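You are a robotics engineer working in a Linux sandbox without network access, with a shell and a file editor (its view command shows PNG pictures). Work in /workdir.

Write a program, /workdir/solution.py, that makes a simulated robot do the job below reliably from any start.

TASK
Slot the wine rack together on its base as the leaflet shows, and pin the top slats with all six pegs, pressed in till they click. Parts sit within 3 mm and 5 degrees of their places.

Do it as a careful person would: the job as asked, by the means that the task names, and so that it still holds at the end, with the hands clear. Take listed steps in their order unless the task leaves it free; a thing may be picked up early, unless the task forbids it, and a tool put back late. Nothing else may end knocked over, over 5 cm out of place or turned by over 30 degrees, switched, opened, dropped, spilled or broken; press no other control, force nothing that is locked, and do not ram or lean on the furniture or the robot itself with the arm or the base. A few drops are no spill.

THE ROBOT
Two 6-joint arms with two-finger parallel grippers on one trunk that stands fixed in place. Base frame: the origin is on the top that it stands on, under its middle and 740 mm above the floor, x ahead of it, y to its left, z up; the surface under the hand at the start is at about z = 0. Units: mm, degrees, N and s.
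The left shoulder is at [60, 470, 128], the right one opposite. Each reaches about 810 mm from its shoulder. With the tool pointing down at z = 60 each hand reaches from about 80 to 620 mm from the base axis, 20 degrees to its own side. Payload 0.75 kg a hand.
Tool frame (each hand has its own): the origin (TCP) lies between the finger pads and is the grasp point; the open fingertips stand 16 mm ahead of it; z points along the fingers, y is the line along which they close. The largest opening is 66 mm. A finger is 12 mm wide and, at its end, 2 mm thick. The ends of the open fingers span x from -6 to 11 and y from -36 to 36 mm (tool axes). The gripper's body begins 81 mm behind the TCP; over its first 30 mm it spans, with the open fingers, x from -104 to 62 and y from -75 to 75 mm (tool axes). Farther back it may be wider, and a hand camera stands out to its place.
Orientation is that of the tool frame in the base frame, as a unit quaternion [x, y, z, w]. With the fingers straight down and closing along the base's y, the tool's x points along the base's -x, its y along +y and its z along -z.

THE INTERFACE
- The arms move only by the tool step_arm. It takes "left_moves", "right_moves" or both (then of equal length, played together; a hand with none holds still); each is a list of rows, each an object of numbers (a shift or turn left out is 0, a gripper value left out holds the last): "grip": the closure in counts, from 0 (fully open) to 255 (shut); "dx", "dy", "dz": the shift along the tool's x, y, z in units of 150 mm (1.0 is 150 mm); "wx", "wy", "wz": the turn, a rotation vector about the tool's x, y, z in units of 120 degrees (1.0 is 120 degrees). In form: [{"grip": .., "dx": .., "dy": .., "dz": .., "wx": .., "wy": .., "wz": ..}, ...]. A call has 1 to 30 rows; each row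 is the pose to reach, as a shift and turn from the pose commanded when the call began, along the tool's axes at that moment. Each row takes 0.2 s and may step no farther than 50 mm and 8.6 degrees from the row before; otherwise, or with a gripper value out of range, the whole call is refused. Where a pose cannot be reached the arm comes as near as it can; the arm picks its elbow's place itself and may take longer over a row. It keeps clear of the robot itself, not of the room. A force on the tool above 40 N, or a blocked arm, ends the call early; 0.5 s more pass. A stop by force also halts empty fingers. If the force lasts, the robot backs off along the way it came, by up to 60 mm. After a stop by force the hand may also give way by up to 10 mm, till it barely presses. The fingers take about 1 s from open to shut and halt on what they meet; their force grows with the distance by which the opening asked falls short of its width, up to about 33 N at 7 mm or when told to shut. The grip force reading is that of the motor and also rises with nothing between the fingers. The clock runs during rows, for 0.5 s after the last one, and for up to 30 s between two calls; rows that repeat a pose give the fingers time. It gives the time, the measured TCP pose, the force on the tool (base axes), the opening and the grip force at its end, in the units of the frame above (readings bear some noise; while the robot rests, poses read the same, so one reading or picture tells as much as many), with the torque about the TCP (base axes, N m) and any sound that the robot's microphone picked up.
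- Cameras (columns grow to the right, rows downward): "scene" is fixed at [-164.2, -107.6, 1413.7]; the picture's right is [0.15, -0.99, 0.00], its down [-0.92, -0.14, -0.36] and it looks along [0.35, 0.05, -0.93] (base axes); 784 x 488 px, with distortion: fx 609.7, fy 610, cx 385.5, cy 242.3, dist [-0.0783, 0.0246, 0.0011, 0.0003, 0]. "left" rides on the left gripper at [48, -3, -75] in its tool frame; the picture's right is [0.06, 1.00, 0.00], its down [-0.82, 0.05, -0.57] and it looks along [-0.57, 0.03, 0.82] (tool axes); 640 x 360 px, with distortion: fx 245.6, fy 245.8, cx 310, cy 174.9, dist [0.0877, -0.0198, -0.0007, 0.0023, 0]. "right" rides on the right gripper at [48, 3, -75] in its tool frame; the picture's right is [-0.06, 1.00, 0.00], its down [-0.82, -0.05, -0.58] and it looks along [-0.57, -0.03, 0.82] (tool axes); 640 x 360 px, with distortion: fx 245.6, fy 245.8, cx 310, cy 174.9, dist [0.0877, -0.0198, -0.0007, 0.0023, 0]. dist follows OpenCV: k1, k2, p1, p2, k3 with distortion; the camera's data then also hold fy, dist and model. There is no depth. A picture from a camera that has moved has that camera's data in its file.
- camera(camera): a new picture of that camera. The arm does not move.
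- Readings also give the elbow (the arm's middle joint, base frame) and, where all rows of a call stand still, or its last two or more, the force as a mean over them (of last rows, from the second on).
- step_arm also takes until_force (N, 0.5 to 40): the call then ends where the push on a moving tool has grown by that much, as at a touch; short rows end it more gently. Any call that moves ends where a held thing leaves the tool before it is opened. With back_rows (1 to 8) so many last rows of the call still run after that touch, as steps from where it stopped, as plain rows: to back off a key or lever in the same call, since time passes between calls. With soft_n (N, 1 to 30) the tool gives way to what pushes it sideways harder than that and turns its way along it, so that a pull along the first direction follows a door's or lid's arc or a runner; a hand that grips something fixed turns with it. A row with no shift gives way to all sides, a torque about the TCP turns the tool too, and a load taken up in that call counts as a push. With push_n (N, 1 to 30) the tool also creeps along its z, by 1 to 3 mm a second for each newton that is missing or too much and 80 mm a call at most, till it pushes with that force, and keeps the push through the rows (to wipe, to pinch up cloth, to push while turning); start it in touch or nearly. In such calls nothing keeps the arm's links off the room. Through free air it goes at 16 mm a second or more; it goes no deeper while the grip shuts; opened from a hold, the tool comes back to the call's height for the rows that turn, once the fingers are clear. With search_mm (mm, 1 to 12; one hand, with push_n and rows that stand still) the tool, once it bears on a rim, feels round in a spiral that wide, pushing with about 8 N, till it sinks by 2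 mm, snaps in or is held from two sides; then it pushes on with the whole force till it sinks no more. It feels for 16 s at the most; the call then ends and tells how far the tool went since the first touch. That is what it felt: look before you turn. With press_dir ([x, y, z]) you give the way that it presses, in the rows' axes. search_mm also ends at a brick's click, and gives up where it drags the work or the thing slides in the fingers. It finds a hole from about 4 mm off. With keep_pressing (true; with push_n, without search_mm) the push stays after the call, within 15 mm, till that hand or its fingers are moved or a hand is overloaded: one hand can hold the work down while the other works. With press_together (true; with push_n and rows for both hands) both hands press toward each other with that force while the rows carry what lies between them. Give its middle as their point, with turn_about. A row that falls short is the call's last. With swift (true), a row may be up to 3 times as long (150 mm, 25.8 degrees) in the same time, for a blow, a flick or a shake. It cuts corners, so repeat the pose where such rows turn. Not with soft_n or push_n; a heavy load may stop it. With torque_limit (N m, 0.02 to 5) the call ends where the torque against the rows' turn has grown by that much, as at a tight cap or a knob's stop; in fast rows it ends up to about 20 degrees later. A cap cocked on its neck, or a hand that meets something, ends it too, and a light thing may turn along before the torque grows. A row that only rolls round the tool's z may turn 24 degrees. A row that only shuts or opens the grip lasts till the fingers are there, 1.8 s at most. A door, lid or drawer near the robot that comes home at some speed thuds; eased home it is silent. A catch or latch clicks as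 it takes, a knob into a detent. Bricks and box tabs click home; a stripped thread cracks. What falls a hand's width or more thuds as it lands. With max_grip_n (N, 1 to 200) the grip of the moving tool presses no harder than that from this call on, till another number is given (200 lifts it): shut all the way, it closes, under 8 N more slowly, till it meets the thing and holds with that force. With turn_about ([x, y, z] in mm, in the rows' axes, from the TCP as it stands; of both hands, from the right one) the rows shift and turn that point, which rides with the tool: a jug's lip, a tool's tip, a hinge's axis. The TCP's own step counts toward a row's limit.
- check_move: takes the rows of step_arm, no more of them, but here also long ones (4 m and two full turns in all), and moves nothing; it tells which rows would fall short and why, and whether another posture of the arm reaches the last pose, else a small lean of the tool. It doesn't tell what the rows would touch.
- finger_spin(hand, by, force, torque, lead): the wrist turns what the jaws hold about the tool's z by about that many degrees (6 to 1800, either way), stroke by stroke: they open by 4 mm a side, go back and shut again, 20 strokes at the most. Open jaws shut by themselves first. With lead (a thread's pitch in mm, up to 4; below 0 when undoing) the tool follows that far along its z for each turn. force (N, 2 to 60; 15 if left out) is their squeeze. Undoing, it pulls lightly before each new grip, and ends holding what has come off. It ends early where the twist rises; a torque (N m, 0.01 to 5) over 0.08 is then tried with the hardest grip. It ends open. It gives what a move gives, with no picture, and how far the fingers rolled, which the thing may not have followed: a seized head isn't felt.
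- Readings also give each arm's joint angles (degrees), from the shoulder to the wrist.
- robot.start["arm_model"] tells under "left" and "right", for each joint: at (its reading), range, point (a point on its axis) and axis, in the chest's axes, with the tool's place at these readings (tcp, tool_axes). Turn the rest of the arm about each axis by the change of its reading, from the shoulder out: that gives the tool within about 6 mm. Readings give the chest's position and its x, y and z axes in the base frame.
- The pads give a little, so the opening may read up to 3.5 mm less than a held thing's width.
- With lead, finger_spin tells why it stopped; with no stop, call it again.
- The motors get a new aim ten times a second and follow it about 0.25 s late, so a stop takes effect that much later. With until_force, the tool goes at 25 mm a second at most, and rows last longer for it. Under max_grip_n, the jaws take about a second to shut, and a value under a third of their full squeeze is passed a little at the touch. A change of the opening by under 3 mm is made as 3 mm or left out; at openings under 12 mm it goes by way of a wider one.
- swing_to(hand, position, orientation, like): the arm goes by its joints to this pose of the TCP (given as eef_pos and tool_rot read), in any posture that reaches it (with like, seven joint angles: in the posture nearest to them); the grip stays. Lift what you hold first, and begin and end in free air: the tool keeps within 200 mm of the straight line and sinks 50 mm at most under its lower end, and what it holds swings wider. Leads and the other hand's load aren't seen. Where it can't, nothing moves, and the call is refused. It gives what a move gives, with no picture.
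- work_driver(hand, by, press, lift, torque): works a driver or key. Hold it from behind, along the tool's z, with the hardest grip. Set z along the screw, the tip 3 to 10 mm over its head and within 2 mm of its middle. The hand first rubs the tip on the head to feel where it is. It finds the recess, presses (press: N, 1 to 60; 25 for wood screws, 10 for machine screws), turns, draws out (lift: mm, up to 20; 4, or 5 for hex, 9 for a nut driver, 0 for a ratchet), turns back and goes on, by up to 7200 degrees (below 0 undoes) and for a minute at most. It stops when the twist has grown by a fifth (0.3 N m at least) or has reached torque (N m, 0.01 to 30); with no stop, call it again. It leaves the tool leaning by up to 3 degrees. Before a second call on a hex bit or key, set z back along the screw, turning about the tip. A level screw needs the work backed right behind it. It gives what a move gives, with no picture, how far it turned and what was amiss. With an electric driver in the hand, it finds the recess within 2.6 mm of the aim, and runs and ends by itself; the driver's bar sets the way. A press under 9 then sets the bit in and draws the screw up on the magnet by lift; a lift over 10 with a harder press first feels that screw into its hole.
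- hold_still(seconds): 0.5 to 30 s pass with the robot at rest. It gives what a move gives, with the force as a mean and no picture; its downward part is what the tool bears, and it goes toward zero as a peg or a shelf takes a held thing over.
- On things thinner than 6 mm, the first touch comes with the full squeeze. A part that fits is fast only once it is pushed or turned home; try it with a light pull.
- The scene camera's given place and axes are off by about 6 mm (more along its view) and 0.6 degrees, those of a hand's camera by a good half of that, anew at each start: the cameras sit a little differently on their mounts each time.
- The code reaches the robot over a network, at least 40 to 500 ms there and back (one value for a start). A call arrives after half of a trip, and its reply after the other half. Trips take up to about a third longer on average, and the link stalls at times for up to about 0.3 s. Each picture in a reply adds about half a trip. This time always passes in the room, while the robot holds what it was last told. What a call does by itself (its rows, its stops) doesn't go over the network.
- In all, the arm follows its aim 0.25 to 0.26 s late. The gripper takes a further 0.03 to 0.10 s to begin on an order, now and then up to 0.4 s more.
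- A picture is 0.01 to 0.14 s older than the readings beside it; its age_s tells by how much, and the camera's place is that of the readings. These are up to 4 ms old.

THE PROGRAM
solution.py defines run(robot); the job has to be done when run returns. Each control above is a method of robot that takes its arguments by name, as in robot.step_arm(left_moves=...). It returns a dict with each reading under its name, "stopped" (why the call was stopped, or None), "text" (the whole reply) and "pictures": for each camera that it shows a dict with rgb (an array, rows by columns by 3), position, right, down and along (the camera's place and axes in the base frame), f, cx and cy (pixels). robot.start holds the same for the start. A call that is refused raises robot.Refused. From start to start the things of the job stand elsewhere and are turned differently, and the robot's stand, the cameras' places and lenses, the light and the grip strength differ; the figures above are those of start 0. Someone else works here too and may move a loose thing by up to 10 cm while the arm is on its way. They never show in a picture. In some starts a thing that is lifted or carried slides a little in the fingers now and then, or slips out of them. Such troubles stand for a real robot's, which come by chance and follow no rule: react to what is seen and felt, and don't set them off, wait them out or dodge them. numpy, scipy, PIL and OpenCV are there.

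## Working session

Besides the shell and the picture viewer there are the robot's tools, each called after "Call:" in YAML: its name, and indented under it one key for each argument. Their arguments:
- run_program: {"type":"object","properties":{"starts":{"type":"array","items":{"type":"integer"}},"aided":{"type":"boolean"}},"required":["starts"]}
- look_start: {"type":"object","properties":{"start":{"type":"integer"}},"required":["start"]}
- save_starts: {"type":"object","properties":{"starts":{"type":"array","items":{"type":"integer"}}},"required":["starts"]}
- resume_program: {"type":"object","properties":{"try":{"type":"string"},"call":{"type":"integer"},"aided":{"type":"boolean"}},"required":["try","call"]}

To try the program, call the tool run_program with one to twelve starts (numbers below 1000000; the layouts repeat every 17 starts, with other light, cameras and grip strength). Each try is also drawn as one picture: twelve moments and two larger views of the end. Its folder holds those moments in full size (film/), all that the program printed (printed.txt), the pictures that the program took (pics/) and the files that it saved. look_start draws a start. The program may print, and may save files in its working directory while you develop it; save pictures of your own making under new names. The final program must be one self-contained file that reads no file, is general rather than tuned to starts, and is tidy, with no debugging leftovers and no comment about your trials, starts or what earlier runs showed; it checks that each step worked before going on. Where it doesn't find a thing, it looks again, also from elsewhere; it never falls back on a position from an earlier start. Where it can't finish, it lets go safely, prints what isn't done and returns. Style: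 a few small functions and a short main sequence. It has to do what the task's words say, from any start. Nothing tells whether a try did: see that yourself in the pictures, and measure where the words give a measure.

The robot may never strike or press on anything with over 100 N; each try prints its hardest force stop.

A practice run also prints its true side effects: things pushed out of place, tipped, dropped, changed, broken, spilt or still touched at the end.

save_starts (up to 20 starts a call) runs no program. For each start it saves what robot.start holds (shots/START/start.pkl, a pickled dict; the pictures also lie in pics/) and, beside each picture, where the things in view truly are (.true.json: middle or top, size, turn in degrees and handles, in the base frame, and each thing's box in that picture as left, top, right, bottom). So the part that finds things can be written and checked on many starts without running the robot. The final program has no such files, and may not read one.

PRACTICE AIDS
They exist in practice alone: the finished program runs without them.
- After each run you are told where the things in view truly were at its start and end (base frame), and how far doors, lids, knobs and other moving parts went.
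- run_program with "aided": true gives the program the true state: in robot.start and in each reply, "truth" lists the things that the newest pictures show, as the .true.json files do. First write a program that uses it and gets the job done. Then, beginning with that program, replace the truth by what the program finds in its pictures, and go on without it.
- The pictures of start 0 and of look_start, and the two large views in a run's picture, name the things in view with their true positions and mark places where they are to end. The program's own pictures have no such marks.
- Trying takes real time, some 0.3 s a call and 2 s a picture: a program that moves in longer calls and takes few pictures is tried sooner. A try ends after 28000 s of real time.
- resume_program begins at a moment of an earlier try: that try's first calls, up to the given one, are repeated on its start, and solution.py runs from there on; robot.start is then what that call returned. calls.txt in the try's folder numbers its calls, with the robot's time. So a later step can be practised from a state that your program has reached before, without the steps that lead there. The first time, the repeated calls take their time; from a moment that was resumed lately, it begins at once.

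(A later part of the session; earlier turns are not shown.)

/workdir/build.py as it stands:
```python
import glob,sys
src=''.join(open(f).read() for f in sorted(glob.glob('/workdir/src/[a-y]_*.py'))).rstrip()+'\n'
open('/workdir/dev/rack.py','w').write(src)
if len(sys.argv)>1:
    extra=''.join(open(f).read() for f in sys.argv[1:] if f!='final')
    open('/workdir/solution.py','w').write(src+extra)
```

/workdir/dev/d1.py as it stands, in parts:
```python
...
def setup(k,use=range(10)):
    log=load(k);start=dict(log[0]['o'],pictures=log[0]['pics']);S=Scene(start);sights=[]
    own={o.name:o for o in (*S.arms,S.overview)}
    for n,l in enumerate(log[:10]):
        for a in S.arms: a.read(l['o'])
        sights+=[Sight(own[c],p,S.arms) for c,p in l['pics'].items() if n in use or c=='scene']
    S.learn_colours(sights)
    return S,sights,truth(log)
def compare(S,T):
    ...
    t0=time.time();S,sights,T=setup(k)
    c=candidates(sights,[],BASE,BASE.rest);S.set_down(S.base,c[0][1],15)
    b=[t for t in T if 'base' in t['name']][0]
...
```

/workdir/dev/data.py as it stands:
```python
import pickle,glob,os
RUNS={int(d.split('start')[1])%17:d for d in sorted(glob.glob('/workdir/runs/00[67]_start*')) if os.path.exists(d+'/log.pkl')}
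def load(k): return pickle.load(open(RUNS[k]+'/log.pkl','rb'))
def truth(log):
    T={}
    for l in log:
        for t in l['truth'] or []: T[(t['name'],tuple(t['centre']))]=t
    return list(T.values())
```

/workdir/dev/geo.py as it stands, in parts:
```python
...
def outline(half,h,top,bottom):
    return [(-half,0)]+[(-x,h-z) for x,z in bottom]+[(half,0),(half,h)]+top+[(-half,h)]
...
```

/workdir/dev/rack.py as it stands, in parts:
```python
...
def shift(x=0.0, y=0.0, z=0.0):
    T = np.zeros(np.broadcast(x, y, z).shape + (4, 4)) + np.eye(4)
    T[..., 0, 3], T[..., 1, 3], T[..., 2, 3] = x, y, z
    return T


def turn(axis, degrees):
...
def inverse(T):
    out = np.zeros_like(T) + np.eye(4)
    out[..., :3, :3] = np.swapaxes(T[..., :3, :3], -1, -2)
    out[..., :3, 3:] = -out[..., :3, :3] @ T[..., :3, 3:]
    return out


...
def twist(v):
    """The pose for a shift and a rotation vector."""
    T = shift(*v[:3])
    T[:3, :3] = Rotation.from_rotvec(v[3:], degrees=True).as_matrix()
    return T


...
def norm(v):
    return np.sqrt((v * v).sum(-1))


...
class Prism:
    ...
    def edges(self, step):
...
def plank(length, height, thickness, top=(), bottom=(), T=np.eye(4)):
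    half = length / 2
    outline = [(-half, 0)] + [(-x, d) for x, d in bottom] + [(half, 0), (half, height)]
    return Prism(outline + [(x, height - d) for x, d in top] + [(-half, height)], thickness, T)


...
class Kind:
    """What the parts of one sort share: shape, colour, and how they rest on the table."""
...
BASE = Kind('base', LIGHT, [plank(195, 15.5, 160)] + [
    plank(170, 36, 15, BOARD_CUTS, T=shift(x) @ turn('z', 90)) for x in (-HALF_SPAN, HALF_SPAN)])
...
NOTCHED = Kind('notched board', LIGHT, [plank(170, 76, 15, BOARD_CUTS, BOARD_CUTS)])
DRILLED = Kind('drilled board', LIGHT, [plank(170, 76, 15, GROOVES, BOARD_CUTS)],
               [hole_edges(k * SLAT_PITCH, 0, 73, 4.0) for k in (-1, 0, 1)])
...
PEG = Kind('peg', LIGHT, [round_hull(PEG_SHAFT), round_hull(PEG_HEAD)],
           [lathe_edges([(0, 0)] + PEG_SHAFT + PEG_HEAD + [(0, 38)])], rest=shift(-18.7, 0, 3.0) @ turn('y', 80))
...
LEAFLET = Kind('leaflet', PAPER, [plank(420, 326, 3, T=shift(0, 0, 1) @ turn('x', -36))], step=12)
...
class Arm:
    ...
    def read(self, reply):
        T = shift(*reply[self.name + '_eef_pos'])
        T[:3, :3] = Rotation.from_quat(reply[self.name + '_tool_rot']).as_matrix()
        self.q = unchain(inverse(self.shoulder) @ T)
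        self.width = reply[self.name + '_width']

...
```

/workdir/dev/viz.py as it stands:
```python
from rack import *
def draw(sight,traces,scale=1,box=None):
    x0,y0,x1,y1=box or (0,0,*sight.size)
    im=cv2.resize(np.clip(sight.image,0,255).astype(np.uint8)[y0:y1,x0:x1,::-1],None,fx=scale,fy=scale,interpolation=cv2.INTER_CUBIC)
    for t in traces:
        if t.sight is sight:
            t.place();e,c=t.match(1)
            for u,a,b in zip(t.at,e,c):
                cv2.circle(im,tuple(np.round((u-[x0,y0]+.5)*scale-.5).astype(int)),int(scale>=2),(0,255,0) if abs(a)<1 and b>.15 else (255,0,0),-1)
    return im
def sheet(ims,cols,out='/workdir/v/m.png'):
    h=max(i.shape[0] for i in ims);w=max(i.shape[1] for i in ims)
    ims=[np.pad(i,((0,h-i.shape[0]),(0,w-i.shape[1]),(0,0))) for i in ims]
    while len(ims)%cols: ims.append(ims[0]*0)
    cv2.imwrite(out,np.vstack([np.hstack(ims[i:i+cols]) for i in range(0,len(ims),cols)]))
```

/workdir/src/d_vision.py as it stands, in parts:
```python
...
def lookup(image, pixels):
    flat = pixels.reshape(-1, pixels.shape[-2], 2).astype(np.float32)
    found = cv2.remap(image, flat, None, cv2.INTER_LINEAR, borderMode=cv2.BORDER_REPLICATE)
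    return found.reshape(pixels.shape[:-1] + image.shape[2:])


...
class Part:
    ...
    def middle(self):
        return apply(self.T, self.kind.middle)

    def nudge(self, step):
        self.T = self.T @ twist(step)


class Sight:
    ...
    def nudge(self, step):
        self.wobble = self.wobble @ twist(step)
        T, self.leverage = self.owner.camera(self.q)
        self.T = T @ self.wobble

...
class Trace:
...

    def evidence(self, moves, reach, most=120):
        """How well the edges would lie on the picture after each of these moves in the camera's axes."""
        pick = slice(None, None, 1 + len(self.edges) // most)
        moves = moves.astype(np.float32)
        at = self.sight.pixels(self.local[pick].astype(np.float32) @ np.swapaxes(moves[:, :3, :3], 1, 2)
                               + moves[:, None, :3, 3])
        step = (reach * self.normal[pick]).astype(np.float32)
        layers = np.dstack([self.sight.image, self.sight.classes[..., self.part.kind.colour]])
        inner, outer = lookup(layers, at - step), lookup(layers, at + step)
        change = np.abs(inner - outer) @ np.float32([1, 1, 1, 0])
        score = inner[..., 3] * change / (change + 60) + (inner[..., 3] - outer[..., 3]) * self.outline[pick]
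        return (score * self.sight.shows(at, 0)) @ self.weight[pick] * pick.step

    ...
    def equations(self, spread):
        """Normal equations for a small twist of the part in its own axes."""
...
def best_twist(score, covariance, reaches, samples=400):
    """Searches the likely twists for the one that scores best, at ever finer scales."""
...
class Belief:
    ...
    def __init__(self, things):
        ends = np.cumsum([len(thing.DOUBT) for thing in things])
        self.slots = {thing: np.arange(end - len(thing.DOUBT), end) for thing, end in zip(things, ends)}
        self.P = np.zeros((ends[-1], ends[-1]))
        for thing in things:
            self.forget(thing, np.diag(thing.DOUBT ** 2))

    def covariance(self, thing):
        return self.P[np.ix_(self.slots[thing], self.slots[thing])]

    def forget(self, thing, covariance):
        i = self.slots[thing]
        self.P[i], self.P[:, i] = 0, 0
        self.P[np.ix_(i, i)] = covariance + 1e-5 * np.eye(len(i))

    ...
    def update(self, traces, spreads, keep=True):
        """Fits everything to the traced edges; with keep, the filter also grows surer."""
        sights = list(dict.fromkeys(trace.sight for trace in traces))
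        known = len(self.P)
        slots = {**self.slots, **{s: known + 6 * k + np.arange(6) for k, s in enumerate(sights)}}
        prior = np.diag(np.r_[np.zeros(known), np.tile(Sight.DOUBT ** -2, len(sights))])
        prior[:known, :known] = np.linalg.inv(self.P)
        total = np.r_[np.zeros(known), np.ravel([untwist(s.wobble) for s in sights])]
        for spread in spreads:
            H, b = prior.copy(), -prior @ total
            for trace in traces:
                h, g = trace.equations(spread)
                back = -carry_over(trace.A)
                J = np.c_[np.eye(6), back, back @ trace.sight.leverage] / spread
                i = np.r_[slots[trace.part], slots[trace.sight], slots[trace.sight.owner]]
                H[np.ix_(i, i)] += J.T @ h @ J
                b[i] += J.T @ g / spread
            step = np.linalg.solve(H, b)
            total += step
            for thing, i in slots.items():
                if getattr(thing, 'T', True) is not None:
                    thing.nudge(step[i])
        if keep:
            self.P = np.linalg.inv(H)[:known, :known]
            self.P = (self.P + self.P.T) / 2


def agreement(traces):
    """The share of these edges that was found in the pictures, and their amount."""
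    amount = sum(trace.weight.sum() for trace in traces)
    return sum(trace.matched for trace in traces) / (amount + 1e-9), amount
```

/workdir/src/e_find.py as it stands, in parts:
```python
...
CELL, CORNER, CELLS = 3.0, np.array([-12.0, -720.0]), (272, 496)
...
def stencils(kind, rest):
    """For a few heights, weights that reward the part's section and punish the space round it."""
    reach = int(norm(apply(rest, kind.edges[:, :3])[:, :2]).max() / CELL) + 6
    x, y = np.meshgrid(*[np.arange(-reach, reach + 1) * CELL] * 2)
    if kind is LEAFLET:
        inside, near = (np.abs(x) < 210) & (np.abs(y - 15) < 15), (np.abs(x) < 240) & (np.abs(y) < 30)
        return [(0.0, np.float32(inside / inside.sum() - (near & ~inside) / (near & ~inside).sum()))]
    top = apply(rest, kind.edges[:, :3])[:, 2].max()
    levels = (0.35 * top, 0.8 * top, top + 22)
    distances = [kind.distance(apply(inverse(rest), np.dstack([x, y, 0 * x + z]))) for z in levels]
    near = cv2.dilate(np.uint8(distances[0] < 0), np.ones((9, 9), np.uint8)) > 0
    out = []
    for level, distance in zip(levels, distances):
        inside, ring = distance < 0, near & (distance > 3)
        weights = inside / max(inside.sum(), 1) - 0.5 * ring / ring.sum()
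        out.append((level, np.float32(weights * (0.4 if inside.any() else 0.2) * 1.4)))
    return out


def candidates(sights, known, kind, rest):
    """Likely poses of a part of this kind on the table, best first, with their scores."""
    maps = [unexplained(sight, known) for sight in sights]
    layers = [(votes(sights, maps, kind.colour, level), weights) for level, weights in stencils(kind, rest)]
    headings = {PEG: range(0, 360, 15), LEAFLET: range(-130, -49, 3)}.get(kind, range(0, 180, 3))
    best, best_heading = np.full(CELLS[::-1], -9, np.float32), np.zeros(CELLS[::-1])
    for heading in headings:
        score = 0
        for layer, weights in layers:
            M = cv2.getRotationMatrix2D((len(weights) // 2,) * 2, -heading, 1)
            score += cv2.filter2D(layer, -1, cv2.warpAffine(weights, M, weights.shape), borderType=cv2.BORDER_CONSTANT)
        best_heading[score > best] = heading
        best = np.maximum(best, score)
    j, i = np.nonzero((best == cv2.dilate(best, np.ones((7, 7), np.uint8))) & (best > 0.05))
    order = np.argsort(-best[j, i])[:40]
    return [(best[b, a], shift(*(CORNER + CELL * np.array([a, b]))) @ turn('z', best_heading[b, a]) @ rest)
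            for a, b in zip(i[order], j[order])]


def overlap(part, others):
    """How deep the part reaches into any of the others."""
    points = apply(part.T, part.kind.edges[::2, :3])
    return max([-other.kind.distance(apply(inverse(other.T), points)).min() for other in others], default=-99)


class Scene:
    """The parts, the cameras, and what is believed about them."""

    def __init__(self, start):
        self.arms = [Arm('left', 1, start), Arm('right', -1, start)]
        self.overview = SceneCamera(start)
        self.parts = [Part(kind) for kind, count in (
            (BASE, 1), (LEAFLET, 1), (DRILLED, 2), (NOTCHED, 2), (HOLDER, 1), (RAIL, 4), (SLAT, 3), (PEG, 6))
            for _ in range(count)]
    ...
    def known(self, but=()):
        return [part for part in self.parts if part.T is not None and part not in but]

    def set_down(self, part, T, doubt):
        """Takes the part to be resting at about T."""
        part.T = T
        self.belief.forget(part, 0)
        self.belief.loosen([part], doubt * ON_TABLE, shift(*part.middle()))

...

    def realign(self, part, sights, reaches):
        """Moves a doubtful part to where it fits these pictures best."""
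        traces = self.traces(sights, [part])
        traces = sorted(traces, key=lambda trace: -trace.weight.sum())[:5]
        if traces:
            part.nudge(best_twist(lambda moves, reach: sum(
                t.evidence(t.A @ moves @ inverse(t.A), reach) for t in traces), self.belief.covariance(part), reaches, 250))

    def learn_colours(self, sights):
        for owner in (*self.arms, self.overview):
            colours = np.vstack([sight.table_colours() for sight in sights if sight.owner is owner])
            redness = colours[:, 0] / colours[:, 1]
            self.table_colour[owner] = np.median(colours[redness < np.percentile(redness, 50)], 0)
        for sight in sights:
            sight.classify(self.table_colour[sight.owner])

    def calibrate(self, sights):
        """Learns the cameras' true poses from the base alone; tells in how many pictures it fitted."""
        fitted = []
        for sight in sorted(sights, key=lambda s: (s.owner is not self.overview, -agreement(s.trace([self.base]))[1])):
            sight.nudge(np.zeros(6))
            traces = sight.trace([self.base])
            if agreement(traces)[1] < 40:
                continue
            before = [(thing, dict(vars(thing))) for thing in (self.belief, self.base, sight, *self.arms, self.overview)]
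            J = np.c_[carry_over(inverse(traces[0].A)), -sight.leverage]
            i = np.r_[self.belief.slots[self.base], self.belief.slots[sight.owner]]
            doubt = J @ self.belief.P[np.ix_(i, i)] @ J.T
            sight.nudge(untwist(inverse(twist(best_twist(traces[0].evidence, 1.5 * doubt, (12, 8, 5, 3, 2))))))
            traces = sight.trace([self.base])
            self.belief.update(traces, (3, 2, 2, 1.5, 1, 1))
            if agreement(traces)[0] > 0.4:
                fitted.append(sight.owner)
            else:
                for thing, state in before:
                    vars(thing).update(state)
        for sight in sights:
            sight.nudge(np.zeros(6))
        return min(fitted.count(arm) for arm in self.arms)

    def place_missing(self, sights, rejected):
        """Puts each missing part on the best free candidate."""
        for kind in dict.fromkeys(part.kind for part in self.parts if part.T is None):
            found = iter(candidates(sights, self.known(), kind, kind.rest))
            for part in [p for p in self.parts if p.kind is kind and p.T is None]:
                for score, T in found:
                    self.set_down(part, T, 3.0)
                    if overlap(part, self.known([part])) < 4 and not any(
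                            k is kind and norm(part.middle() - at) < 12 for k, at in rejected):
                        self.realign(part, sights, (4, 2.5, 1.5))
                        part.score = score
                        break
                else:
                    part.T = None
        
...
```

View /workdir/v/m.png

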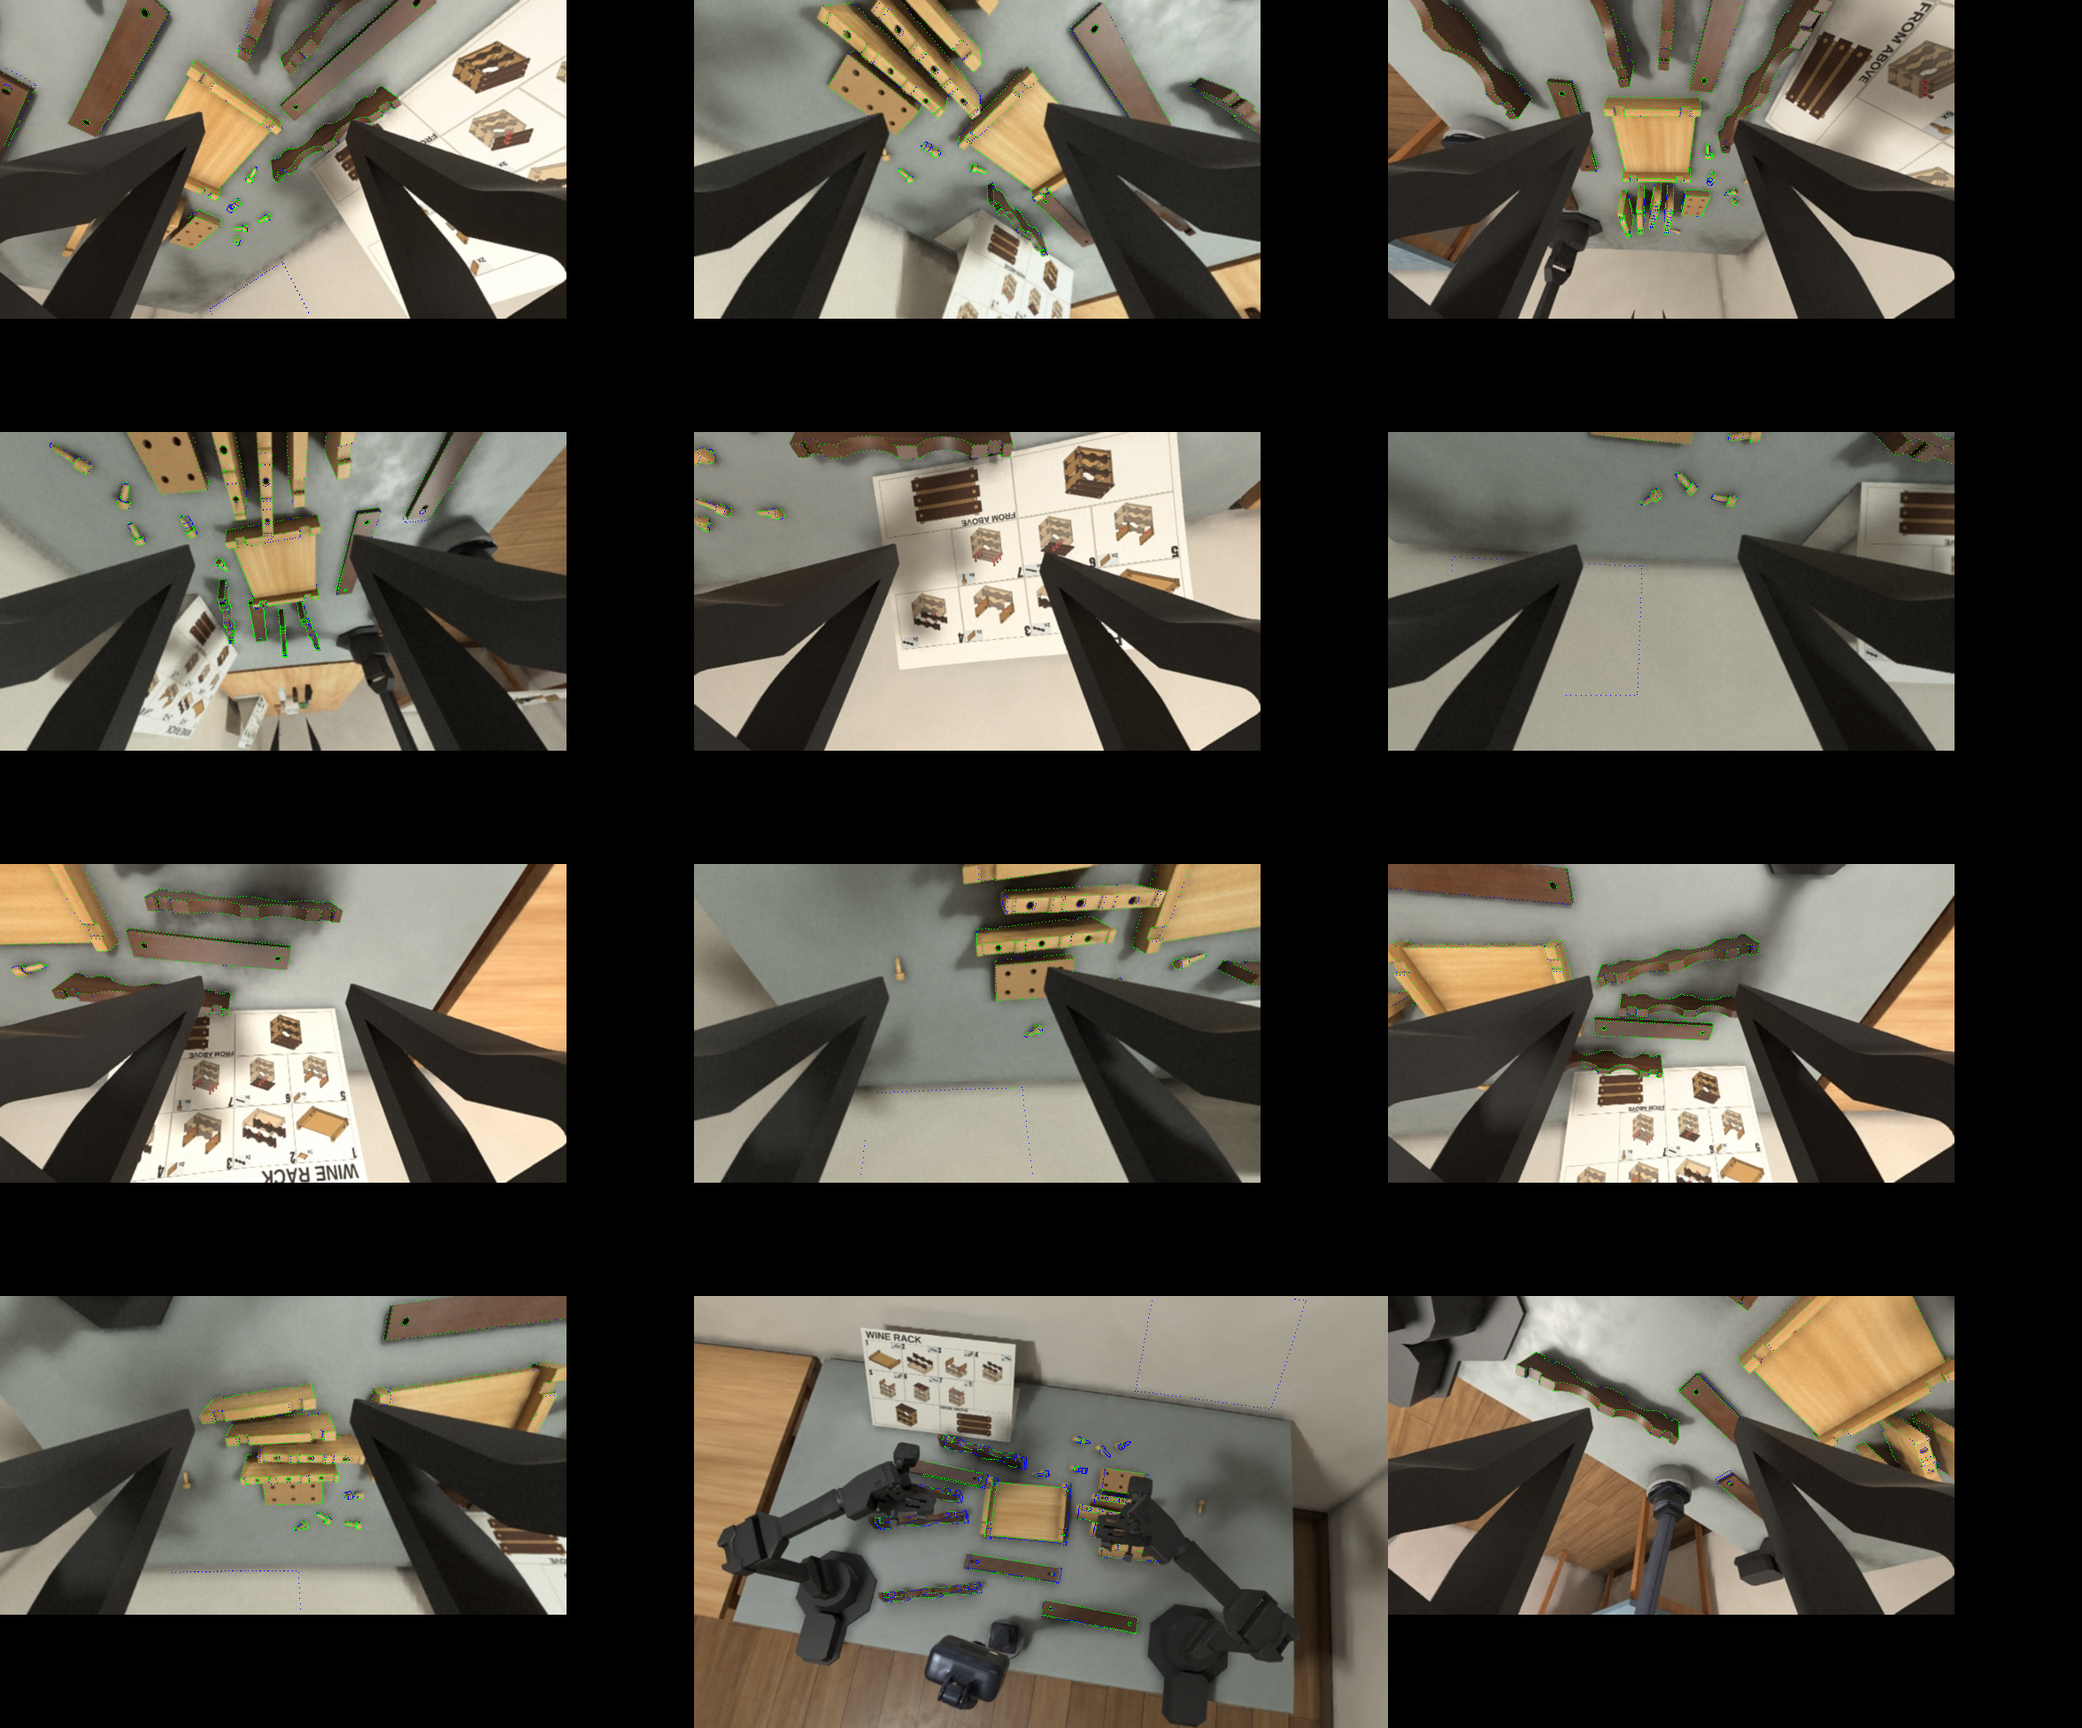

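```bash
cd /workdir && python3 - <<'E'
import re
p='src/d_vision.py';s=open(p).read()
s=s.replace("""        self.P = np.zeros((ends[-1], ends[-1]))
""","""        self.P, self.strayed = np.zeros((ends[-1], ends[-1])), np.zeros(ends[-1])
""")
s=s.replace("""        self.P[i], self.P[:, i] = 0, 0
""","""        self.P[i], self.P[:, i], self.strayed[i] = 0, 0, 0
""")
s=s.replace("total = np.r_[np.zeros(known), np.ravel","total = np.r_[self.strayed, np.ravel")
s=s.replace("""        if keep:
            self.P = np.linalg.inv(H)[:known, :known]
            self.P = (self.P + self.P.T) / 2
""","""        self.strayed = total[:known] * (not keep)
        if keep:
            P = np.linalg.inv(H)[:known, :known]
            self.P = (P + P.T) / 2
""")
s=s.replace("""    def evidence(self, moves, reach, most=120):
        \"\"\"How well the edges would lie on the picture after each of these moves in the camera's axes.\"\"\"
        pick = slice(None, None, 1 + len(self.edges) // most)
""","""    def evidence(self, moves, reach):
        \"\"\"How well the edges would lie on the picture after each of these moves in the camera's axes.\"\"\"
        pick = slice(None, None, 1 + len(self.edges) * len(moves) // 40000)
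""")
s=s.replace("""        layers = np.dstack([self.sight.image, self.sight.classes[..., self.part.kind.colour]])
        inner, outer = lookup(layers, at - step), lookup(layers, at + step)
        change = np.abs(inner - outer) @ np.float32([1, 1, 1, 0])
        score = inner[..., 3] * change / (change + 60) + (inner[..., 3] - outer[..., 3]) * self.outline[pick]
""","""        change = np.abs(lookup(self.sight.image, at - step) - lookup(self.sight.image, at + step)) @ np.ones(3, 'f')
        inner, outer = (lookup(self.sight.classes, at + k * step)[..., self.part.kind.colour] for k in (-1, 1))
        score = inner * change / (change + 60) + (inner - outer) * self.outline[pick]
""")
s=s.replace("""def agreement(traces):
    \"\"\"The share of these edges that was found in the pictures, and their amount.\"\"\"
""","""def agreement(traces, part=None):
    \"\"\"The share of the traced edges, or of one part's, that was found in the pictures, and their amount.\"\"\"
    traces = [trace for trace in traces if part in (None, trace.part)]
""")
open(p,'w').write(s)
p='src/e_find.py';s=open(p).read()
a=s.index("    def realign(");b=s.index("    def learn_colours")
s=s[:a]+'''    def realign(self, part, sights, reaches, covariance=None, samples=200):
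        """Moves a doubtful part to where it fits these pictures best, and tells how well."""
        traces = sorted(self.traces(sights, [part]), key=lambda trace: -trace.weight.sum())[:6]

        def score(moves, reach):
            return sum(t.evidence(t.A @ moves @ inverse(t.A), reach) for t in traces) + np.zeros(len(moves))

        best = best_twist(score, self.belief.covariance(part) if covariance is None else covariance, reaches, samples)
        part.nudge(best)
        return score(twist(best)[None], 1.5)[0] / (agreement(traces)[1] + 20)

'''+s[b:]
a=s.index("    def place_missing(")
s=s[:a]+'''    def find_base(self, sights):
        """Finds the base in the overview and calibrates on it."""
        overviews, guesses = [sight for sight in sights if sight.owner is self.overview], []
        for source in (overviews, sights):
            for T in candidates(source, [], BASE, BASE.rest)[:4]:
                self.set_down(self.base, T, 15.0)
                guesses.append((self.realign(self.base, overviews[-2:], (6, 4, 2.5, 1.5)), self.base.T))
        for _, T in sorted(guesses, key=lambda guess: -guess[0])[:4]:
            self.set_down(self.base, T, 15.0)
            before = remember(self.belief, self.overview, *self.arms, *sights)
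            if self.calibrate(sights) >= 3:
                return
            restore(before)
        self.base.T = None

    def place_missing(self, sights, rejected):
        """Puts each missing part on the best free candidate."""
        for kind in dict.fromkeys(part.kind for part in self.parts if part.T is None):
            found = iter(candidates(sights, self.known(), kind, kind.rest))
            for part in [p for p in self.parts if p.kind is kind and p.T is None]:
                for T in found:
                    self.set_down(part, T, 3.0)
                    if overlap(part, self.known([part])) < (1 if kind is PEG else 5) and not any(
                            k is kind and norm(part.middle() - at) < 10 for k, at in rejected):
                        self.fit_candidate(part, sights)
                        break
                else:
                    part.T = None

    def fit_candidate(self, part, sights):
        about, fits = shift(*part.middle()), []
        for T in [part.T] + [about @ turn('z', 180) @ inverse(about) @ part.T] * (part.kind is PEG):
            self.set_down(part, T, 6.0 if part.kind in (PEG, LEAFLET) else 2.5)
            fits.append((self.realign(part, sights, (4, 2.5, 1.5)), part.T))
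        self.set_down(part, max(fits, key=lambda fit: fit[0])[1], 3.0)

    def sort_boards(self, boards, sights):
        """Tells the drilled boards from the notched ones by their top edges."""
        def fit(part, kind):
            guess = Part(kind)
            guess.T = part.T
            traces = [trace for sight in sights for trace in sight.trace([guess], self.known([part]))]
            for trace in traces:
                trace.equations(1)
            return agreement(traces)[0]

        kinds = sorted((part.kind for part in boards), key=lambda kind: kind is NOTCHED)
        for part, kind in zip(sorted(boards, key=lambda p: fit(p, NOTCHED) - fit(p, DRILLED)), kinds):
            part.kind = kind

    def find(self, sights):
        """Looks for all missing parts in these pictures, and keeps those that fit."""
        rejected = []
        for _ in range(4):
            missing = [part for part in self.parts if part.T is None]
            self.place_missing(sights, rejected)
            fresh = [part for part in missing if part.T is not None]
            self.belief.update(self.traces(sights, self.known()), (2, 1.5), keep=False)
            self.sort_boards([part for part in fresh if part.kind in (NOTCHED, DRILLED)], sights)
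            for part in fresh:
                if part.kind is not PEG:
                    self.realign(part, sights, (2.5, 1.5), np.diag([64.0, 0, 0, 0, 0, 0]), 50)
            traces = self.traces(sights, self.known())
            self.belief.update(traces, (1.5, 1, 1), keep=False)
            for part in fresh:
                share, amount = agreement(traces, part)
                if share < 0.45 or amount < 15:
                    print('rej', part.kind.name, part.middle().round(), round(share, 2), round(amount))
                    rejected.append((part.kind, part.middle()))
                    part.T = None
            if len(self.known()) == len(self.parts) or not fresh:
                break
        self.belief.update([trace for trace in traces if trace.part.T is not None], (1,))


'''
s=s.replace("""            before = [(thing, dict(vars(thing))) for thing in (self.belief, self.base, sight, *self.arms, self.overview)]
""","""            before = remember(self.belief, self.base, self.overview, *self.arms, sight)
""")
s=s.replace("""                for thing, state in before:
                    vars(thing).update(state)
""","""                restore(before)
""")
s=s.replace('''class Scene:''','''def remember(*things):
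    return [(thing, dict(vars(thing))) for thing in things]


def restore(states):
    for thing, state in states:
        vars(thing).update(state)


class Scene:''')
s=s.replace("best first, with their scores.","best first.")
s=s.replace("""    return [(best[b, a], shift(*(CORNER + CELL * np.array([a, b]))) @ turn('z', best_heading[b, a]) @ rest)
            for a, b in zip(i[order], j[order])]""","""    i, j = i[order], j[order]
    return shift(CORNER[0] + CELL * i, CORNER[1] + CELL * j) @ turn('z', best_heading[j, i]) @ rest""")
s=s.replace("""    j, i = np.nonzero((best""","""    if kind is LEAFLET:
        best[:, int(720 / CELL):] = 0
    j, i = np.nonzero((best""")
open(p,'w').write(s)
p='dev/d1.py';s=open(p).read()
a=s.index("    c=candidates(")
s=s[:a]+'''    S.find_base(sights);t1=time.time()
    b=[t for t in T if 'base' in t['name']][0]
    if S.base.T is None: print(k,'NO BASE');continue
    e=S.base.middle()-b['centre']
    S.find(sights);t2=time.time()
    tr=S.traces(sights,S.known())
    for t in tr: t.equations(1)
    print(k,'base',e,*compare(S,T),'%.1f %.1f'%(t1-t0,t2-t1),'scene %.2f'%agreement([t for t in tr if t.sight.owner is S.overview])[0],[p.T[:2,3] for p in S.known() if p.kind is LEAFLET])
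    print('    ',' '.join('%s%d'%(p.kind.name[0],100*agreement(tr,p)[0]) if p.T is not None else p.kind.name+'?' for p in S.parts),flush=True)
    import pickle;pickle.dump(dict(parts=[(p.kind.name,p.T) for p in S.parts],arms=[(a.offset,a.root,a.mount,a.given_mount) for a in S.arms],P=S.belief.P),open(f'/workdir/dev/found{k}.pkl','wb'))
  sheet([draw(s,tr) for s in sights[3:15]],3)
'''
open(p,'w').write(s)
E
python3 build.py; cd dev; (python3 d1.py 0 1 2 3 4 5 6 7 8 > /tmp/a.txt 2>&1 &  python3 d1.py 9 10 11 12 13 14 15 16 >/tmp/b.txt 2>&1; wait); cat /tmp/a.txt /tmp/b.txt
```

```text
rej leaflet [662. 300. 133.] 0.4 1271
rej leaflet [660. 480. 133.] 0.22 1086
rej leaflet [659. 510. 133.] 0.36 1133
rej leaflet [659. 510. 133.] 0.36 1133
0 base [-1.7 -0.2  0. ] [-1.3 -0.1] [] 3.8 17.9 scene 0.83 []
     b85 leaflet? n84 d86 d85 n86 p81 r85 r87 r83 r87 s78 s95 s93 p80 p79 p70 p76 p78 p70
rej leaflet [664. 398. 133.] 0.45 1327
rej leaflet [130. 721. 133.] 0.08 662
rej leaflet [121. 708. 133.] 0.07 676
rej leaflet [121. 708. 133.] 0.07 676
1 base [ 3.1 -0.4 -0.1] [ 3.2 -0.5] [] 4.4 18.4 scene 0.88 []
     b72 leaflet? n76 n78 d70 d73 p82 r86 r87 r83 r83 s91 s90 s93 p67 p79 p76 p66 p52 p61
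rej leaflet [201. 654. 133.] 0.07 872
rej leaflet [234. 582. 133.] 0.07 984
rej leaflet [661. 337. 133.] 0.27 1143
rej leaflet [662. 337. 133.] 0.25 1148
2 base [-2.5 -0.1 -0.2] [-2.5 -1.6] [] 3.7 17.8 scene 0.83 []
     b70 leaflet? n86 n83 d76 d78 p76 r81 r86 r80 r85 s86 s91 s82 p76 p62 p75 p63 p70 p80
rej leaflet [666. 261. 133.] 0.32 1313
rej leaflet [666. 262. 133.] 0.35 1255
rej leaflet [666. 261. 133.] 0.35 1261
rej leaflet [666. 262. 133.] 0.34 1279
3 base [8.4 2.4 0.3] [8.4 1.4] [] 3.4 18.4 scene 0.85 []
     b74 leaflet? n84 n82 d78 d79 p82 r87 r82 r83 r85 s96 s91 s86 p76 p75 p75 p69 p70 p74
rej leaflet [658. 249. 133.] 0.37 1179
rej drilled board [ 104. -205.   38.] 0.36 791
rej rail [213.  45.  28.] 0.15 1697
rej leaflet [662. 522. 133.] 0.17 934
rej drilled board [152. 742.  38.] 0.31 298
rej rail [196. 155.  28.] 0.19 1370
rej leaflet [665. 520. 133.] 0.17 956
rej drilled board [179. 741.  38.] 0.33 301
rej leaflet [657. 167. 133.] 0.24 1193
rej drilled board [227. 741.  38.] 0.35 307
4 base [-0.2  2.7 -0.1] [-1.2 -0.7] [('notched board', array([ 107., -198.])), ('drilled board', array([ 403., -244.])), ('slat', array([207.,  44.]))] 3.6 26.7 scene 0.79 []
     b72 leaflet? drilled board? n80 d77 n68 p81 r82 r81 r85 r76 s83 s82 s55 p73 p58 p72 p69 p69 p59
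rej leaflet [647. 334. 133.] 0.37 1280
rej leaflet [195. 665. 133.] 0.07 682
rej leaflet [653. 432. 133.] 0.29 1167
rej leaflet [317. 174. 133.] 0.05 1579
5 base [ 1.6  0.3 -0.3] [ 1.4 -0.8] [] 3.5 18.2 scene 0.87 []
     b69 leaflet? n84 d83 n86 d80 p84 r86 r88 r81 r86 s93 s92 s87 p67 p74 p73 p68 p70 p62
rej leaflet [651. 294. 133.] 0.33 1249
rej drilled board [ 258. -261.   38.] 0.29 809
rej drilled board [ 349. -273.   38.] 0.3 1295
rej notched board [ 427. -251.   38.] 0.4 1244
rej notched board [ 297. -263.   38.] 0.28 748
rej peg holder [ 498. -250.   11.] 0.39 576
rej peg [ 673. -190.    6.] 0.44 149
rej peg [ 307. -128.    6.] 0.37 225
rej peg [  71. -165.    6.] 0.34 107
rej peg [ 284. -264.    6.] 0.42 43
rej peg [ 312. -491.    6.] 0.44 88
rej leaflet [649. 408. 133.] 0.25 1148
rej drilled board [ 306. -299.   38.] 0.23 712
rej notched board [ 254. -253.   38.] 0.32 719
rej peg holder [348. 769.  11.] 0.26 316
rej peg [ 501. -310.    6.] 0.25 177
rej peg [ 535. -293.    6.] 0.36 175
rej peg [ 315. -100.    6.] 0.32 229
rej peg [ 532. -201.    6.] 0.38 137
rej leaflet [648. 472. 133.] 0.25 1156
rej notched board [ 272. -265.   38.] 0.36 619
rej drilled board [ 306. -257.   38.] 0.27 965
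rej peg holder [623. 381.  11.] 0.21 174
rej peg [ 493. -308.    6.] 0.28 174
rej peg [ 274. -341.    6.] 0.31 73
rej leaflet [647. 472. 133.] 0.24 1161
rej drilled board [584. 763.  38.] 0.16 487
rej peg [ 481. -306.    6.] 0.37 154
rej peg [ 531. -202.    6.] 0.34 136
6 base [10.6  6.3 -0.1] [8.2 2.6] [('notched board', array([ 246., -251.])), ('drilled board', array([ 343., -272.])), ('peg', array([ 297., -127.])), ('peg', array([ 434., -465.]))] 3.5 37.7 scene 0.78 []
     b84 leaflet? d80 drilled board? n66 n79 p17 r81 r85 r83 r85 s81 s76 s73 p69 p64 p70 p67 peg? peg?
7 NO BASE
rej leaflet [656. 366. 133.] 0.31 1086
rej rail [364. 447.  28.] 0.3 1082
rej slat [454. 443.   6.] 0.44 957
rej leaflet [656. 366. 133.] 0.34 1075
rej rail [445. 438.  28.] 0.25 1240
rej slat [381. 451.   6.] 0.25 859
rej leaflet [656. 366. 133.] 0.36 1080
rej rail [360. 533.  28.] 0.41 928
rej leaflet [657. 365. 133.] 0.31 1008
rej rail [514. 370.  28.] 0.14 1410
8 base [-0.3  9.9  0.1] [-0.1  8.8] [('rail', array([376., 438.])), ('slat', array([462., 430.]))] 3.4 26.5 scene 0.83 []
     b80 leaflet? n74 d72 n78 d73 p90 r88 r79 rail? r83 s88 s88 s88 p70 p73 p71 p79 p76 p61
rej leaflet [663. 337. 133.] 0.36 1348
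rej leaflet [199. 638. 133.] 0.03 700
rej leaflet [509. 577. 133.] 0.14 1127
rej leaflet [500. 620. 133.] 0.14 1038
9 base [-2.5 -1.   0. ] [-2.  -0.9] [] 3.7 18.1 scene 0.85 []
     b84 leaflet? n81 n86 d81 d81 p85 r83 r83 r86 r88 s85 s85 s87 p77 p78 p71 p75 p75 p73
rej leaflet [670. 315. 133.] 0.42 1136
rej leaflet [748. 531. 133.] 0.19 805
rej leaflet [754. 536. 133.] 0.18 786
rej leaflet [747. 530. 133.] 0.19 807
10 base [ 0.4  0.6 -0.1] [0.7 0.3] [] 3.8 18.2 scene 0.84 []
     b82 leaflet? n85 d81 n89 d82 p91 r85 r86 r86 r86 s86 s79 s90 p75 p67 p74 p76 p63 p64
rej leaflet [668. 343. 133.] 0.4 1309
rej leaflet [668. 338. 133.] 0.43 1315
rej leaflet [668. 342. 133.] 0.41 1308
rej leaflet [668. 342. 133.] 0.41 1310
11 base [ 0.7  3.8 -0.2] [1.  2.7] [] 3.6 18.6 scene 0.86 []
     b81 leaflet? n84 d81 d79 n85 p85 r85 r84 r84 r83 s94 s98 s79 p67 p66 p60 p78 p69 p72
rej leaflet [212. 607. 133.] 0.08 809
rej rail [214.  75.  28.] 0.16 1355
rej rail [112.  54.  28.] 0.33 829
rej slat [453. 411.   6.] 0.37 831
rej slat [390. 402.   6.] 0.17 832
rej peg [ 291. -158.    6.] 0.37 46
rej peg [582. 133.   6.] 0.18 185
rej leaflet [210. 608. 133.] 0.08 686
rej rail [213.  75.  28.] 0.19 1303
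rej rail [394. 397.  28.] 0.24 1088
rej slat [99. 58.  6.] 0.18 685
rej slat [150. 555.   6.] 0.03 189
rej peg [ 257. -115.    6.] 0.25 55
rej leaflet [559. 295. 133.] 0.14 1195
rej rail [386. 406.  28.] 0.23 1369
rej rail [445. 411.  28.] 0.13 1176
rej slat [796. 249.   6.] 0.13 92
rej leaflet [569. 304. 133.] 0.13 1297
rej rail [441. 416.  28.] 0.22 1137
rej rail [779. 280.  28.] 0.08 104
rej slat [464. 412.   6.] 0.23 434
12 base [-2.8  5.6 -0. ] [-4.1  2. ] [('rail', array([122.,  51.])), ('rail', array([388., 400.])), ('slat', array([459., 408.])), ('peg', array([532.,  77.])), ('peg', array([594., 135.])), ('peg', array([491., 153.]))] 3.8 30.9 scene 0.83 []
     b50 leaflet? d69 n69 d72 n74 p59 r54 rail? r64 rail? s72 s52 slat? p48 p75 p45 p53 p57 p21
rej leaflet [241. 122. 133.] 0.07 1464
rej rail [255. 417.  28.] 0.36 693
rej rail [133. 293.  28.] 0.33 878
rej rail [233.  92.  28.] 0.22 525
rej rail [329. 327.  28.] 0.29 537
rej slat [410. 533.   6.] 0.17 535
rej peg [ 390. -128.    6.] 0.28 67
rej peg [591. 546.   6.] 0.3 86
rej leaflet [577. 478. 133.] 0.11 944
rej rail [332. 343.  28.] 0.25 1208
rej rail [393. 501.  28.] 0.35 899
rej rail [249. 223.  28.] 0.14 1288
rej rail [244. 514.  28.] 0.17 776
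rej slat [122. 288.   6.] 0.21 655
rej leaflet [577. 471. 133.] 0.13 940
rej rail [332. 343.  28.] 0.22 1203
rej rail [226.  98.  28.] 0.11 1733
rej rail [393. 502.  28.] 0.34 899
rej rail [157. 376.  28.] 0.24 882
rej slat [268. 440.   6.] 0.25 633
rej leaflet [572. 492. 133.] 0.13 964
rej rail [135. 293.  28.] 0.36 942
rej rail [273. 336.  28.] 0.16 1160
rej rail [339. 441.  28.] 0.17 912
rej rail [396. 461.  28.] 0.2 1042
13 base [-4.7 16.9  0.1] [-2.  16.1] [('rail', array([264., 401.])), ('rail', array([145., 283.])), ('rail', array([330., 325.])), ('rail', array([400., 480.])), ('peg', array([523., 155.])), ('peg', array([533.,  65.])), ('peg', array([ 564., -176.]))] 3.6 31.2 scene 0.86 []
     b49 leaflet? n59 d70 n70 d66 p64 rail? rail? rail? rail? s72 s44 s54 p55 p65 p51 p62 p62 p69
rej leaflet [615. 494. 133.] 0.33 1411
rej leaflet [615. 494. 133.] 0.35 1418
rej leaflet [615. 493. 133.] 0.35 1418
rej leaflet [615. 493. 133.] 0.35 1418
14 base [ 6.4  0.9 -0.2] [5.6 0.2] [('peg', array([232.,  99.]))] 3.7 19.1 scene 0.86 []
     b66 leaflet? n76 d78 n84 d80 p84 r85 r86 r86 r83 s81 s94 s93 p67 p67 p50 p72 p65 p64
rej leaflet [664. 240. 133.] 0.39 1244
rej notched board [316. 748.  38.] 0.28 432
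rej leaflet [664. 239. 133.] 0.39 1243
rej leaflet [664. 239. 133.] 0.39 1243
rej leaflet [664. 239. 133.] 0.39 1244
15 base [ 1.9 -3.8 -0.1] [ 1.9 -3.7] [] 3.7 20.7 scene 0.82 []
     b83 leaflet? n85 d81 n88 d82 p88 r88 r83 r82 r81 s92 s97 s85 p71 p65 p69 p63 p80 p69
rej leaflet [531. 136. 133.] 0.13 1602
rej slat [414. 354.   6.] 0.3 1167
rej peg [ 414. -318.    6.] 0.42 63
rej peg [ 414. -318.    6.] 0.4 78
rej leaflet [220. 620. 133.] 0.12 725
rej slat [452. 752.   6.] 0.38 117
rej leaflet [519. 126. 133.] 0.06 1407
rej slat [494. 756.   6.] 0.37 432
rej leaflet [519. 126. 133.] 0.06 1408
rej slat [493. 756.   6.] 0.38 434
16 base [ 7.6  1.5 -0.3] [9.  1.8] [('slat', array([412., 348.]))] 3.3 24.2 scene 0.81 []
     b58 leaflet? n81 d80 d75 n81 p85 r83 r68 r75 r82 s75 s83 slat? p55 p69 p41 p63 p54 p54
```

```bash
cd /workdir/dev && cat > d2.py <<'E'
from d1 import *
import pickle,rack
def reload(k):
    S,sights,T=setup(k);f=pickle.load(open(f'found{k}.pkl','rb'))
    K={x.name:x for x in (BASE,LEAFLET,DRILLED,NOTCHED,HOLDER,RAIL,SLAT,PEG)}
    for p,(n,t) in zip(S.parts,f['parts']): p.kind=K[n];p.T=t
    for a,(o,r,m,g) in zip(S.arms,f['arms']): a.offset,a.root,a.mount=o,r,m
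    S.belief.P=f['P']
    for s in sights: s.nudge(np.zeros(6))
    return S,sights,T
if __name__=='__main__':
  for k,y in ((1,398),(11,342),(10,315)):
    S,sights,T=reload(k);sights=[s for s in sights if s.q is not None];L=S.parts[1];res=[]
    for lean in (28,30,32,34,36):
      for ln in (300,310,320,330):
        L.kind=Kind('leaflet',PAPER,[plank(420,ln,3,T=shift(0,0,1)@turn('x',-lean))],step=12)
        S.set_down(L,shift(568,y)@turn('z',-90),5);S.realign(L,sights,(4,2))
        tr=S.traces(sights,[L]);b=remember(S.belief,*S.arms,*sights);S.belief.update(tr,(3,2,1,1),keep=False);restore(b)
        res.append((round(agreement(tr)[0],2),lean,ln,L.T[:2,3].round()))
    print(k,sorted(res,key=lambda r:-r[0])[:4])
E
python3 d2.py
```

```text
1 [(np.float64(0.72), 28, 300, array([568., 401.])), (np.float64(0.71), 30, 300, array([568., 401.])), (np.float64(0.71), 30, 310, array([568., 400.])), (np.float64(0.71), 30, 320, array([568., 400.]))]
11 [(np.float64(0.77), 30, 320, array([572., 354.])), (np.float64(0.77), 30, 330, array([572., 354.])), (np.float64(0.76), 28, 300, array([572., 355.])), (np.float64(0.75), 30, 300, array([572., 354.]))]
10 [(np.float64(0.75), 28, 300, array([574., 298.])), (np.float64(0.73), 30, 300, array([573., 300.])), (np.float64(0.73), 30, 320, array([573., 300.])), (np.float64(0.73), 30, 330, array([573., 300.]))]
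```

```bash
cd /workdir/dev && cat > d3.py <<'E'
from d1 import *
k=int(sys.argv[1])
S,sights,T=setup(k)
orig=S.belief.update
def upd(tr,*a,**kw):
    orig(tr,*a,**kw);print(tr[0].sight.owner.name[0]+str(sights.index(tr[0].sight)),'%.2f/%d'%agreement(tr),end='; ')
S.belief.update=upd
S.find_base(sights);print()
b=[t for t in T if 'base' in t['name']][0]
if S.base.T is None: S.set_down(S.base,shift(*b['centre'][:2])@turn('z',b['yaw']),10)
print(S.base.middle(),b['centre'],[a.offset for a in S.arms])
tr=S.traces(sights,[S.base])
sheet([cv2.resize(draw(s,tr),(480,270),interpolation=cv2.INTER_AREA) for s in sights[:20]],4)
E
for k in 6 12 16 13 7; do python3 d3.py $k; done
```

```text
s20 0.83/136; s13 0.79/97; s0 0.87/72; l2 0.90/166; l21 0.92/232; l5 0.81/190; r6 0.59/202; l3 0.93/203; r4 0.48/186; s13 0.83/188; s0 0.79/154; s20 0.74/89; l21 0.69/130; l5 0.66/217; r1 0.54/228; r15 0.54/245; l3 0.28/263; l11 0.28/119; s20 0.76/199; s0 0.81/65; s13 0.47/67; l2 0.59/260; l14 0.78/239; r15 0.61/74; r6 0.59/211; r12 0.39/119; l11 0.53/188; l5 0.64/201; r22 0.56/164; r4 0.54/189; r1 0.62/83; l21 0.66/202; l3 0.11/200; r17 0.68/85; l16 0.74/167; r10 0.79/74; l9 0.55/9; 
[346.6  -1.5  17.7] [339.0, -3.0, 18.0] [array([ 0.9, -2.6,  2.1,  0.4, -1.6,  1. ]), array([ 0.1,  0.7, -1.7, -0.4, -0.8, -0. ])]
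s20 0.61/144; s0 0.71/100; s13 0.66/106; l21 0.54/291; l5 0.36/265; l11 0.28/219; l3 0.26/78; l2 0.22/214; r15 0.37/214; s20 0.83/185; s13 0.86/141; s0 0.78/78; l2 0.72/340; l21 0.89/138; l5 0.71/221; l11 0.74/235; l3 0.75/198; Traceback (most recent call last):
  File "/workdir/dev/d3.py", line 8, in <module>
    S.find_base(sights);print()
    ~~~~~~~~~~~^^^^^^^^
  File "/workdir/dev/rack.py", line 752, in find_base
    if self.calibrate(sights) >= 3:
       ~~~~~~~~~~~~~~^^^^^^^^
  File "/workdir/dev/rack.py", line 733, in calibrate
    self.belief.update(traces, (3, 2, 2, 1.5, 1, 1))
    ~~~~~~~~~~~~~~~~~~^^^^^^^^^^^^^^^^^^^^^^^^^^^^^^
  File "/workdir/dev/d3.py", line 6, in upd
    orig(tr,*a,**kw);print(tr[0].sight.owner.name[0]+str(sights.index(tr[0].sight)),'%.2f/%d'%agreement(tr),end='; ')
                           ~~^^^
IndexError: list index out of range
Traceback (most recent call last):
  File "/workdir/dev/d3.py", line 8, in <module>
    S.find_base(sights);print()
    ~~~~~~~~~~~^^^^^^^^
  File "/workdir/dev/rack.py", line 752, in find_base
    if self.calibrate(sights) >= 3:
       ~~~~~~~~~~~~~~^^^^^^^^
  File "/workdir/dev/rack.py", line 733, in calibrate
    self.belief.update(traces, (3, 2, 2, 1.5, 1, 1))
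    ~~~~~~~~~~~~~~~~~~^^^^^^^^^^^^^^^^^^^^^^^^^^^^^^
  File "/workdir/dev/d3.py", line 6, in upd
    orig(tr,*a,**kw);print(tr[0].sight.owner.name[0]+str(sights.index(tr[0].sight)),'%.2f/%d'%agreement(tr),end='; ')
                           ~~^^^
IndexError: list index out of range
Traceback (most recent call last):
  File "/workdir/dev/d3.py", line 8, in <module>
    S.find_base(sights);print()
    ~~~~~~~~~~~^^^^^^^^
  File "/workdir/dev/rack.py", line 752, in find_base
    if self.calibrate(sights) >= 3:
       ~~~~~~~~~~~~~~^^^^^^^^
  File "/workdir/dev/rack.py", line 733, in calibrate
    self.belief.update(traces, (3, 2, 2, 1.5, 1, 1))
    ~~~~~~~~~~~~~~~~~~^^^^^^^^^^^^^^^^^^^^^^^^^^^^^^
  File "/workdir/dev/d3.py", line 6, in upd
    orig(tr,*a,**kw);print(tr[0].sight.owner.name[0]+str(sights.index(tr[0].sight)),'%.2f/%d'%agreement(tr),end='; ')
                           ~~^^^
IndexError: list index out of range
Traceback (most recent call last):
  File "/workdir/dev/d3.py", line 8, in <module>
    S.find_base(sights);print()
    ~~~~~~~~~~~^^^^^^^^
  File "/workdir/dev/rack.py", line 752, in find_base
    if self.calibrate(sights) >= 3:
       ~~~~~~~~~~~~~~^^^^^^^^
  File "/workdir/dev/rack.py", line 733, in calibrate
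    self.belief.update(traces, (3, 2, 2, 1.5, 1, 1))
    ~~~~~~~~~~~~~~~~~~^^^^^^^^^^^^^^^^^^^^^^^^^^^^^^
  File "/workdir/dev/d3.py", line 6, in upd
    orig(tr,*a,**kw);print(tr[0].sight.owner.name[0]+str(sights.index(tr[0].sight)),'%.2f/%d'%agreement(tr),end='; ')
                           ~~^^^
IndexError: list index out of range
```

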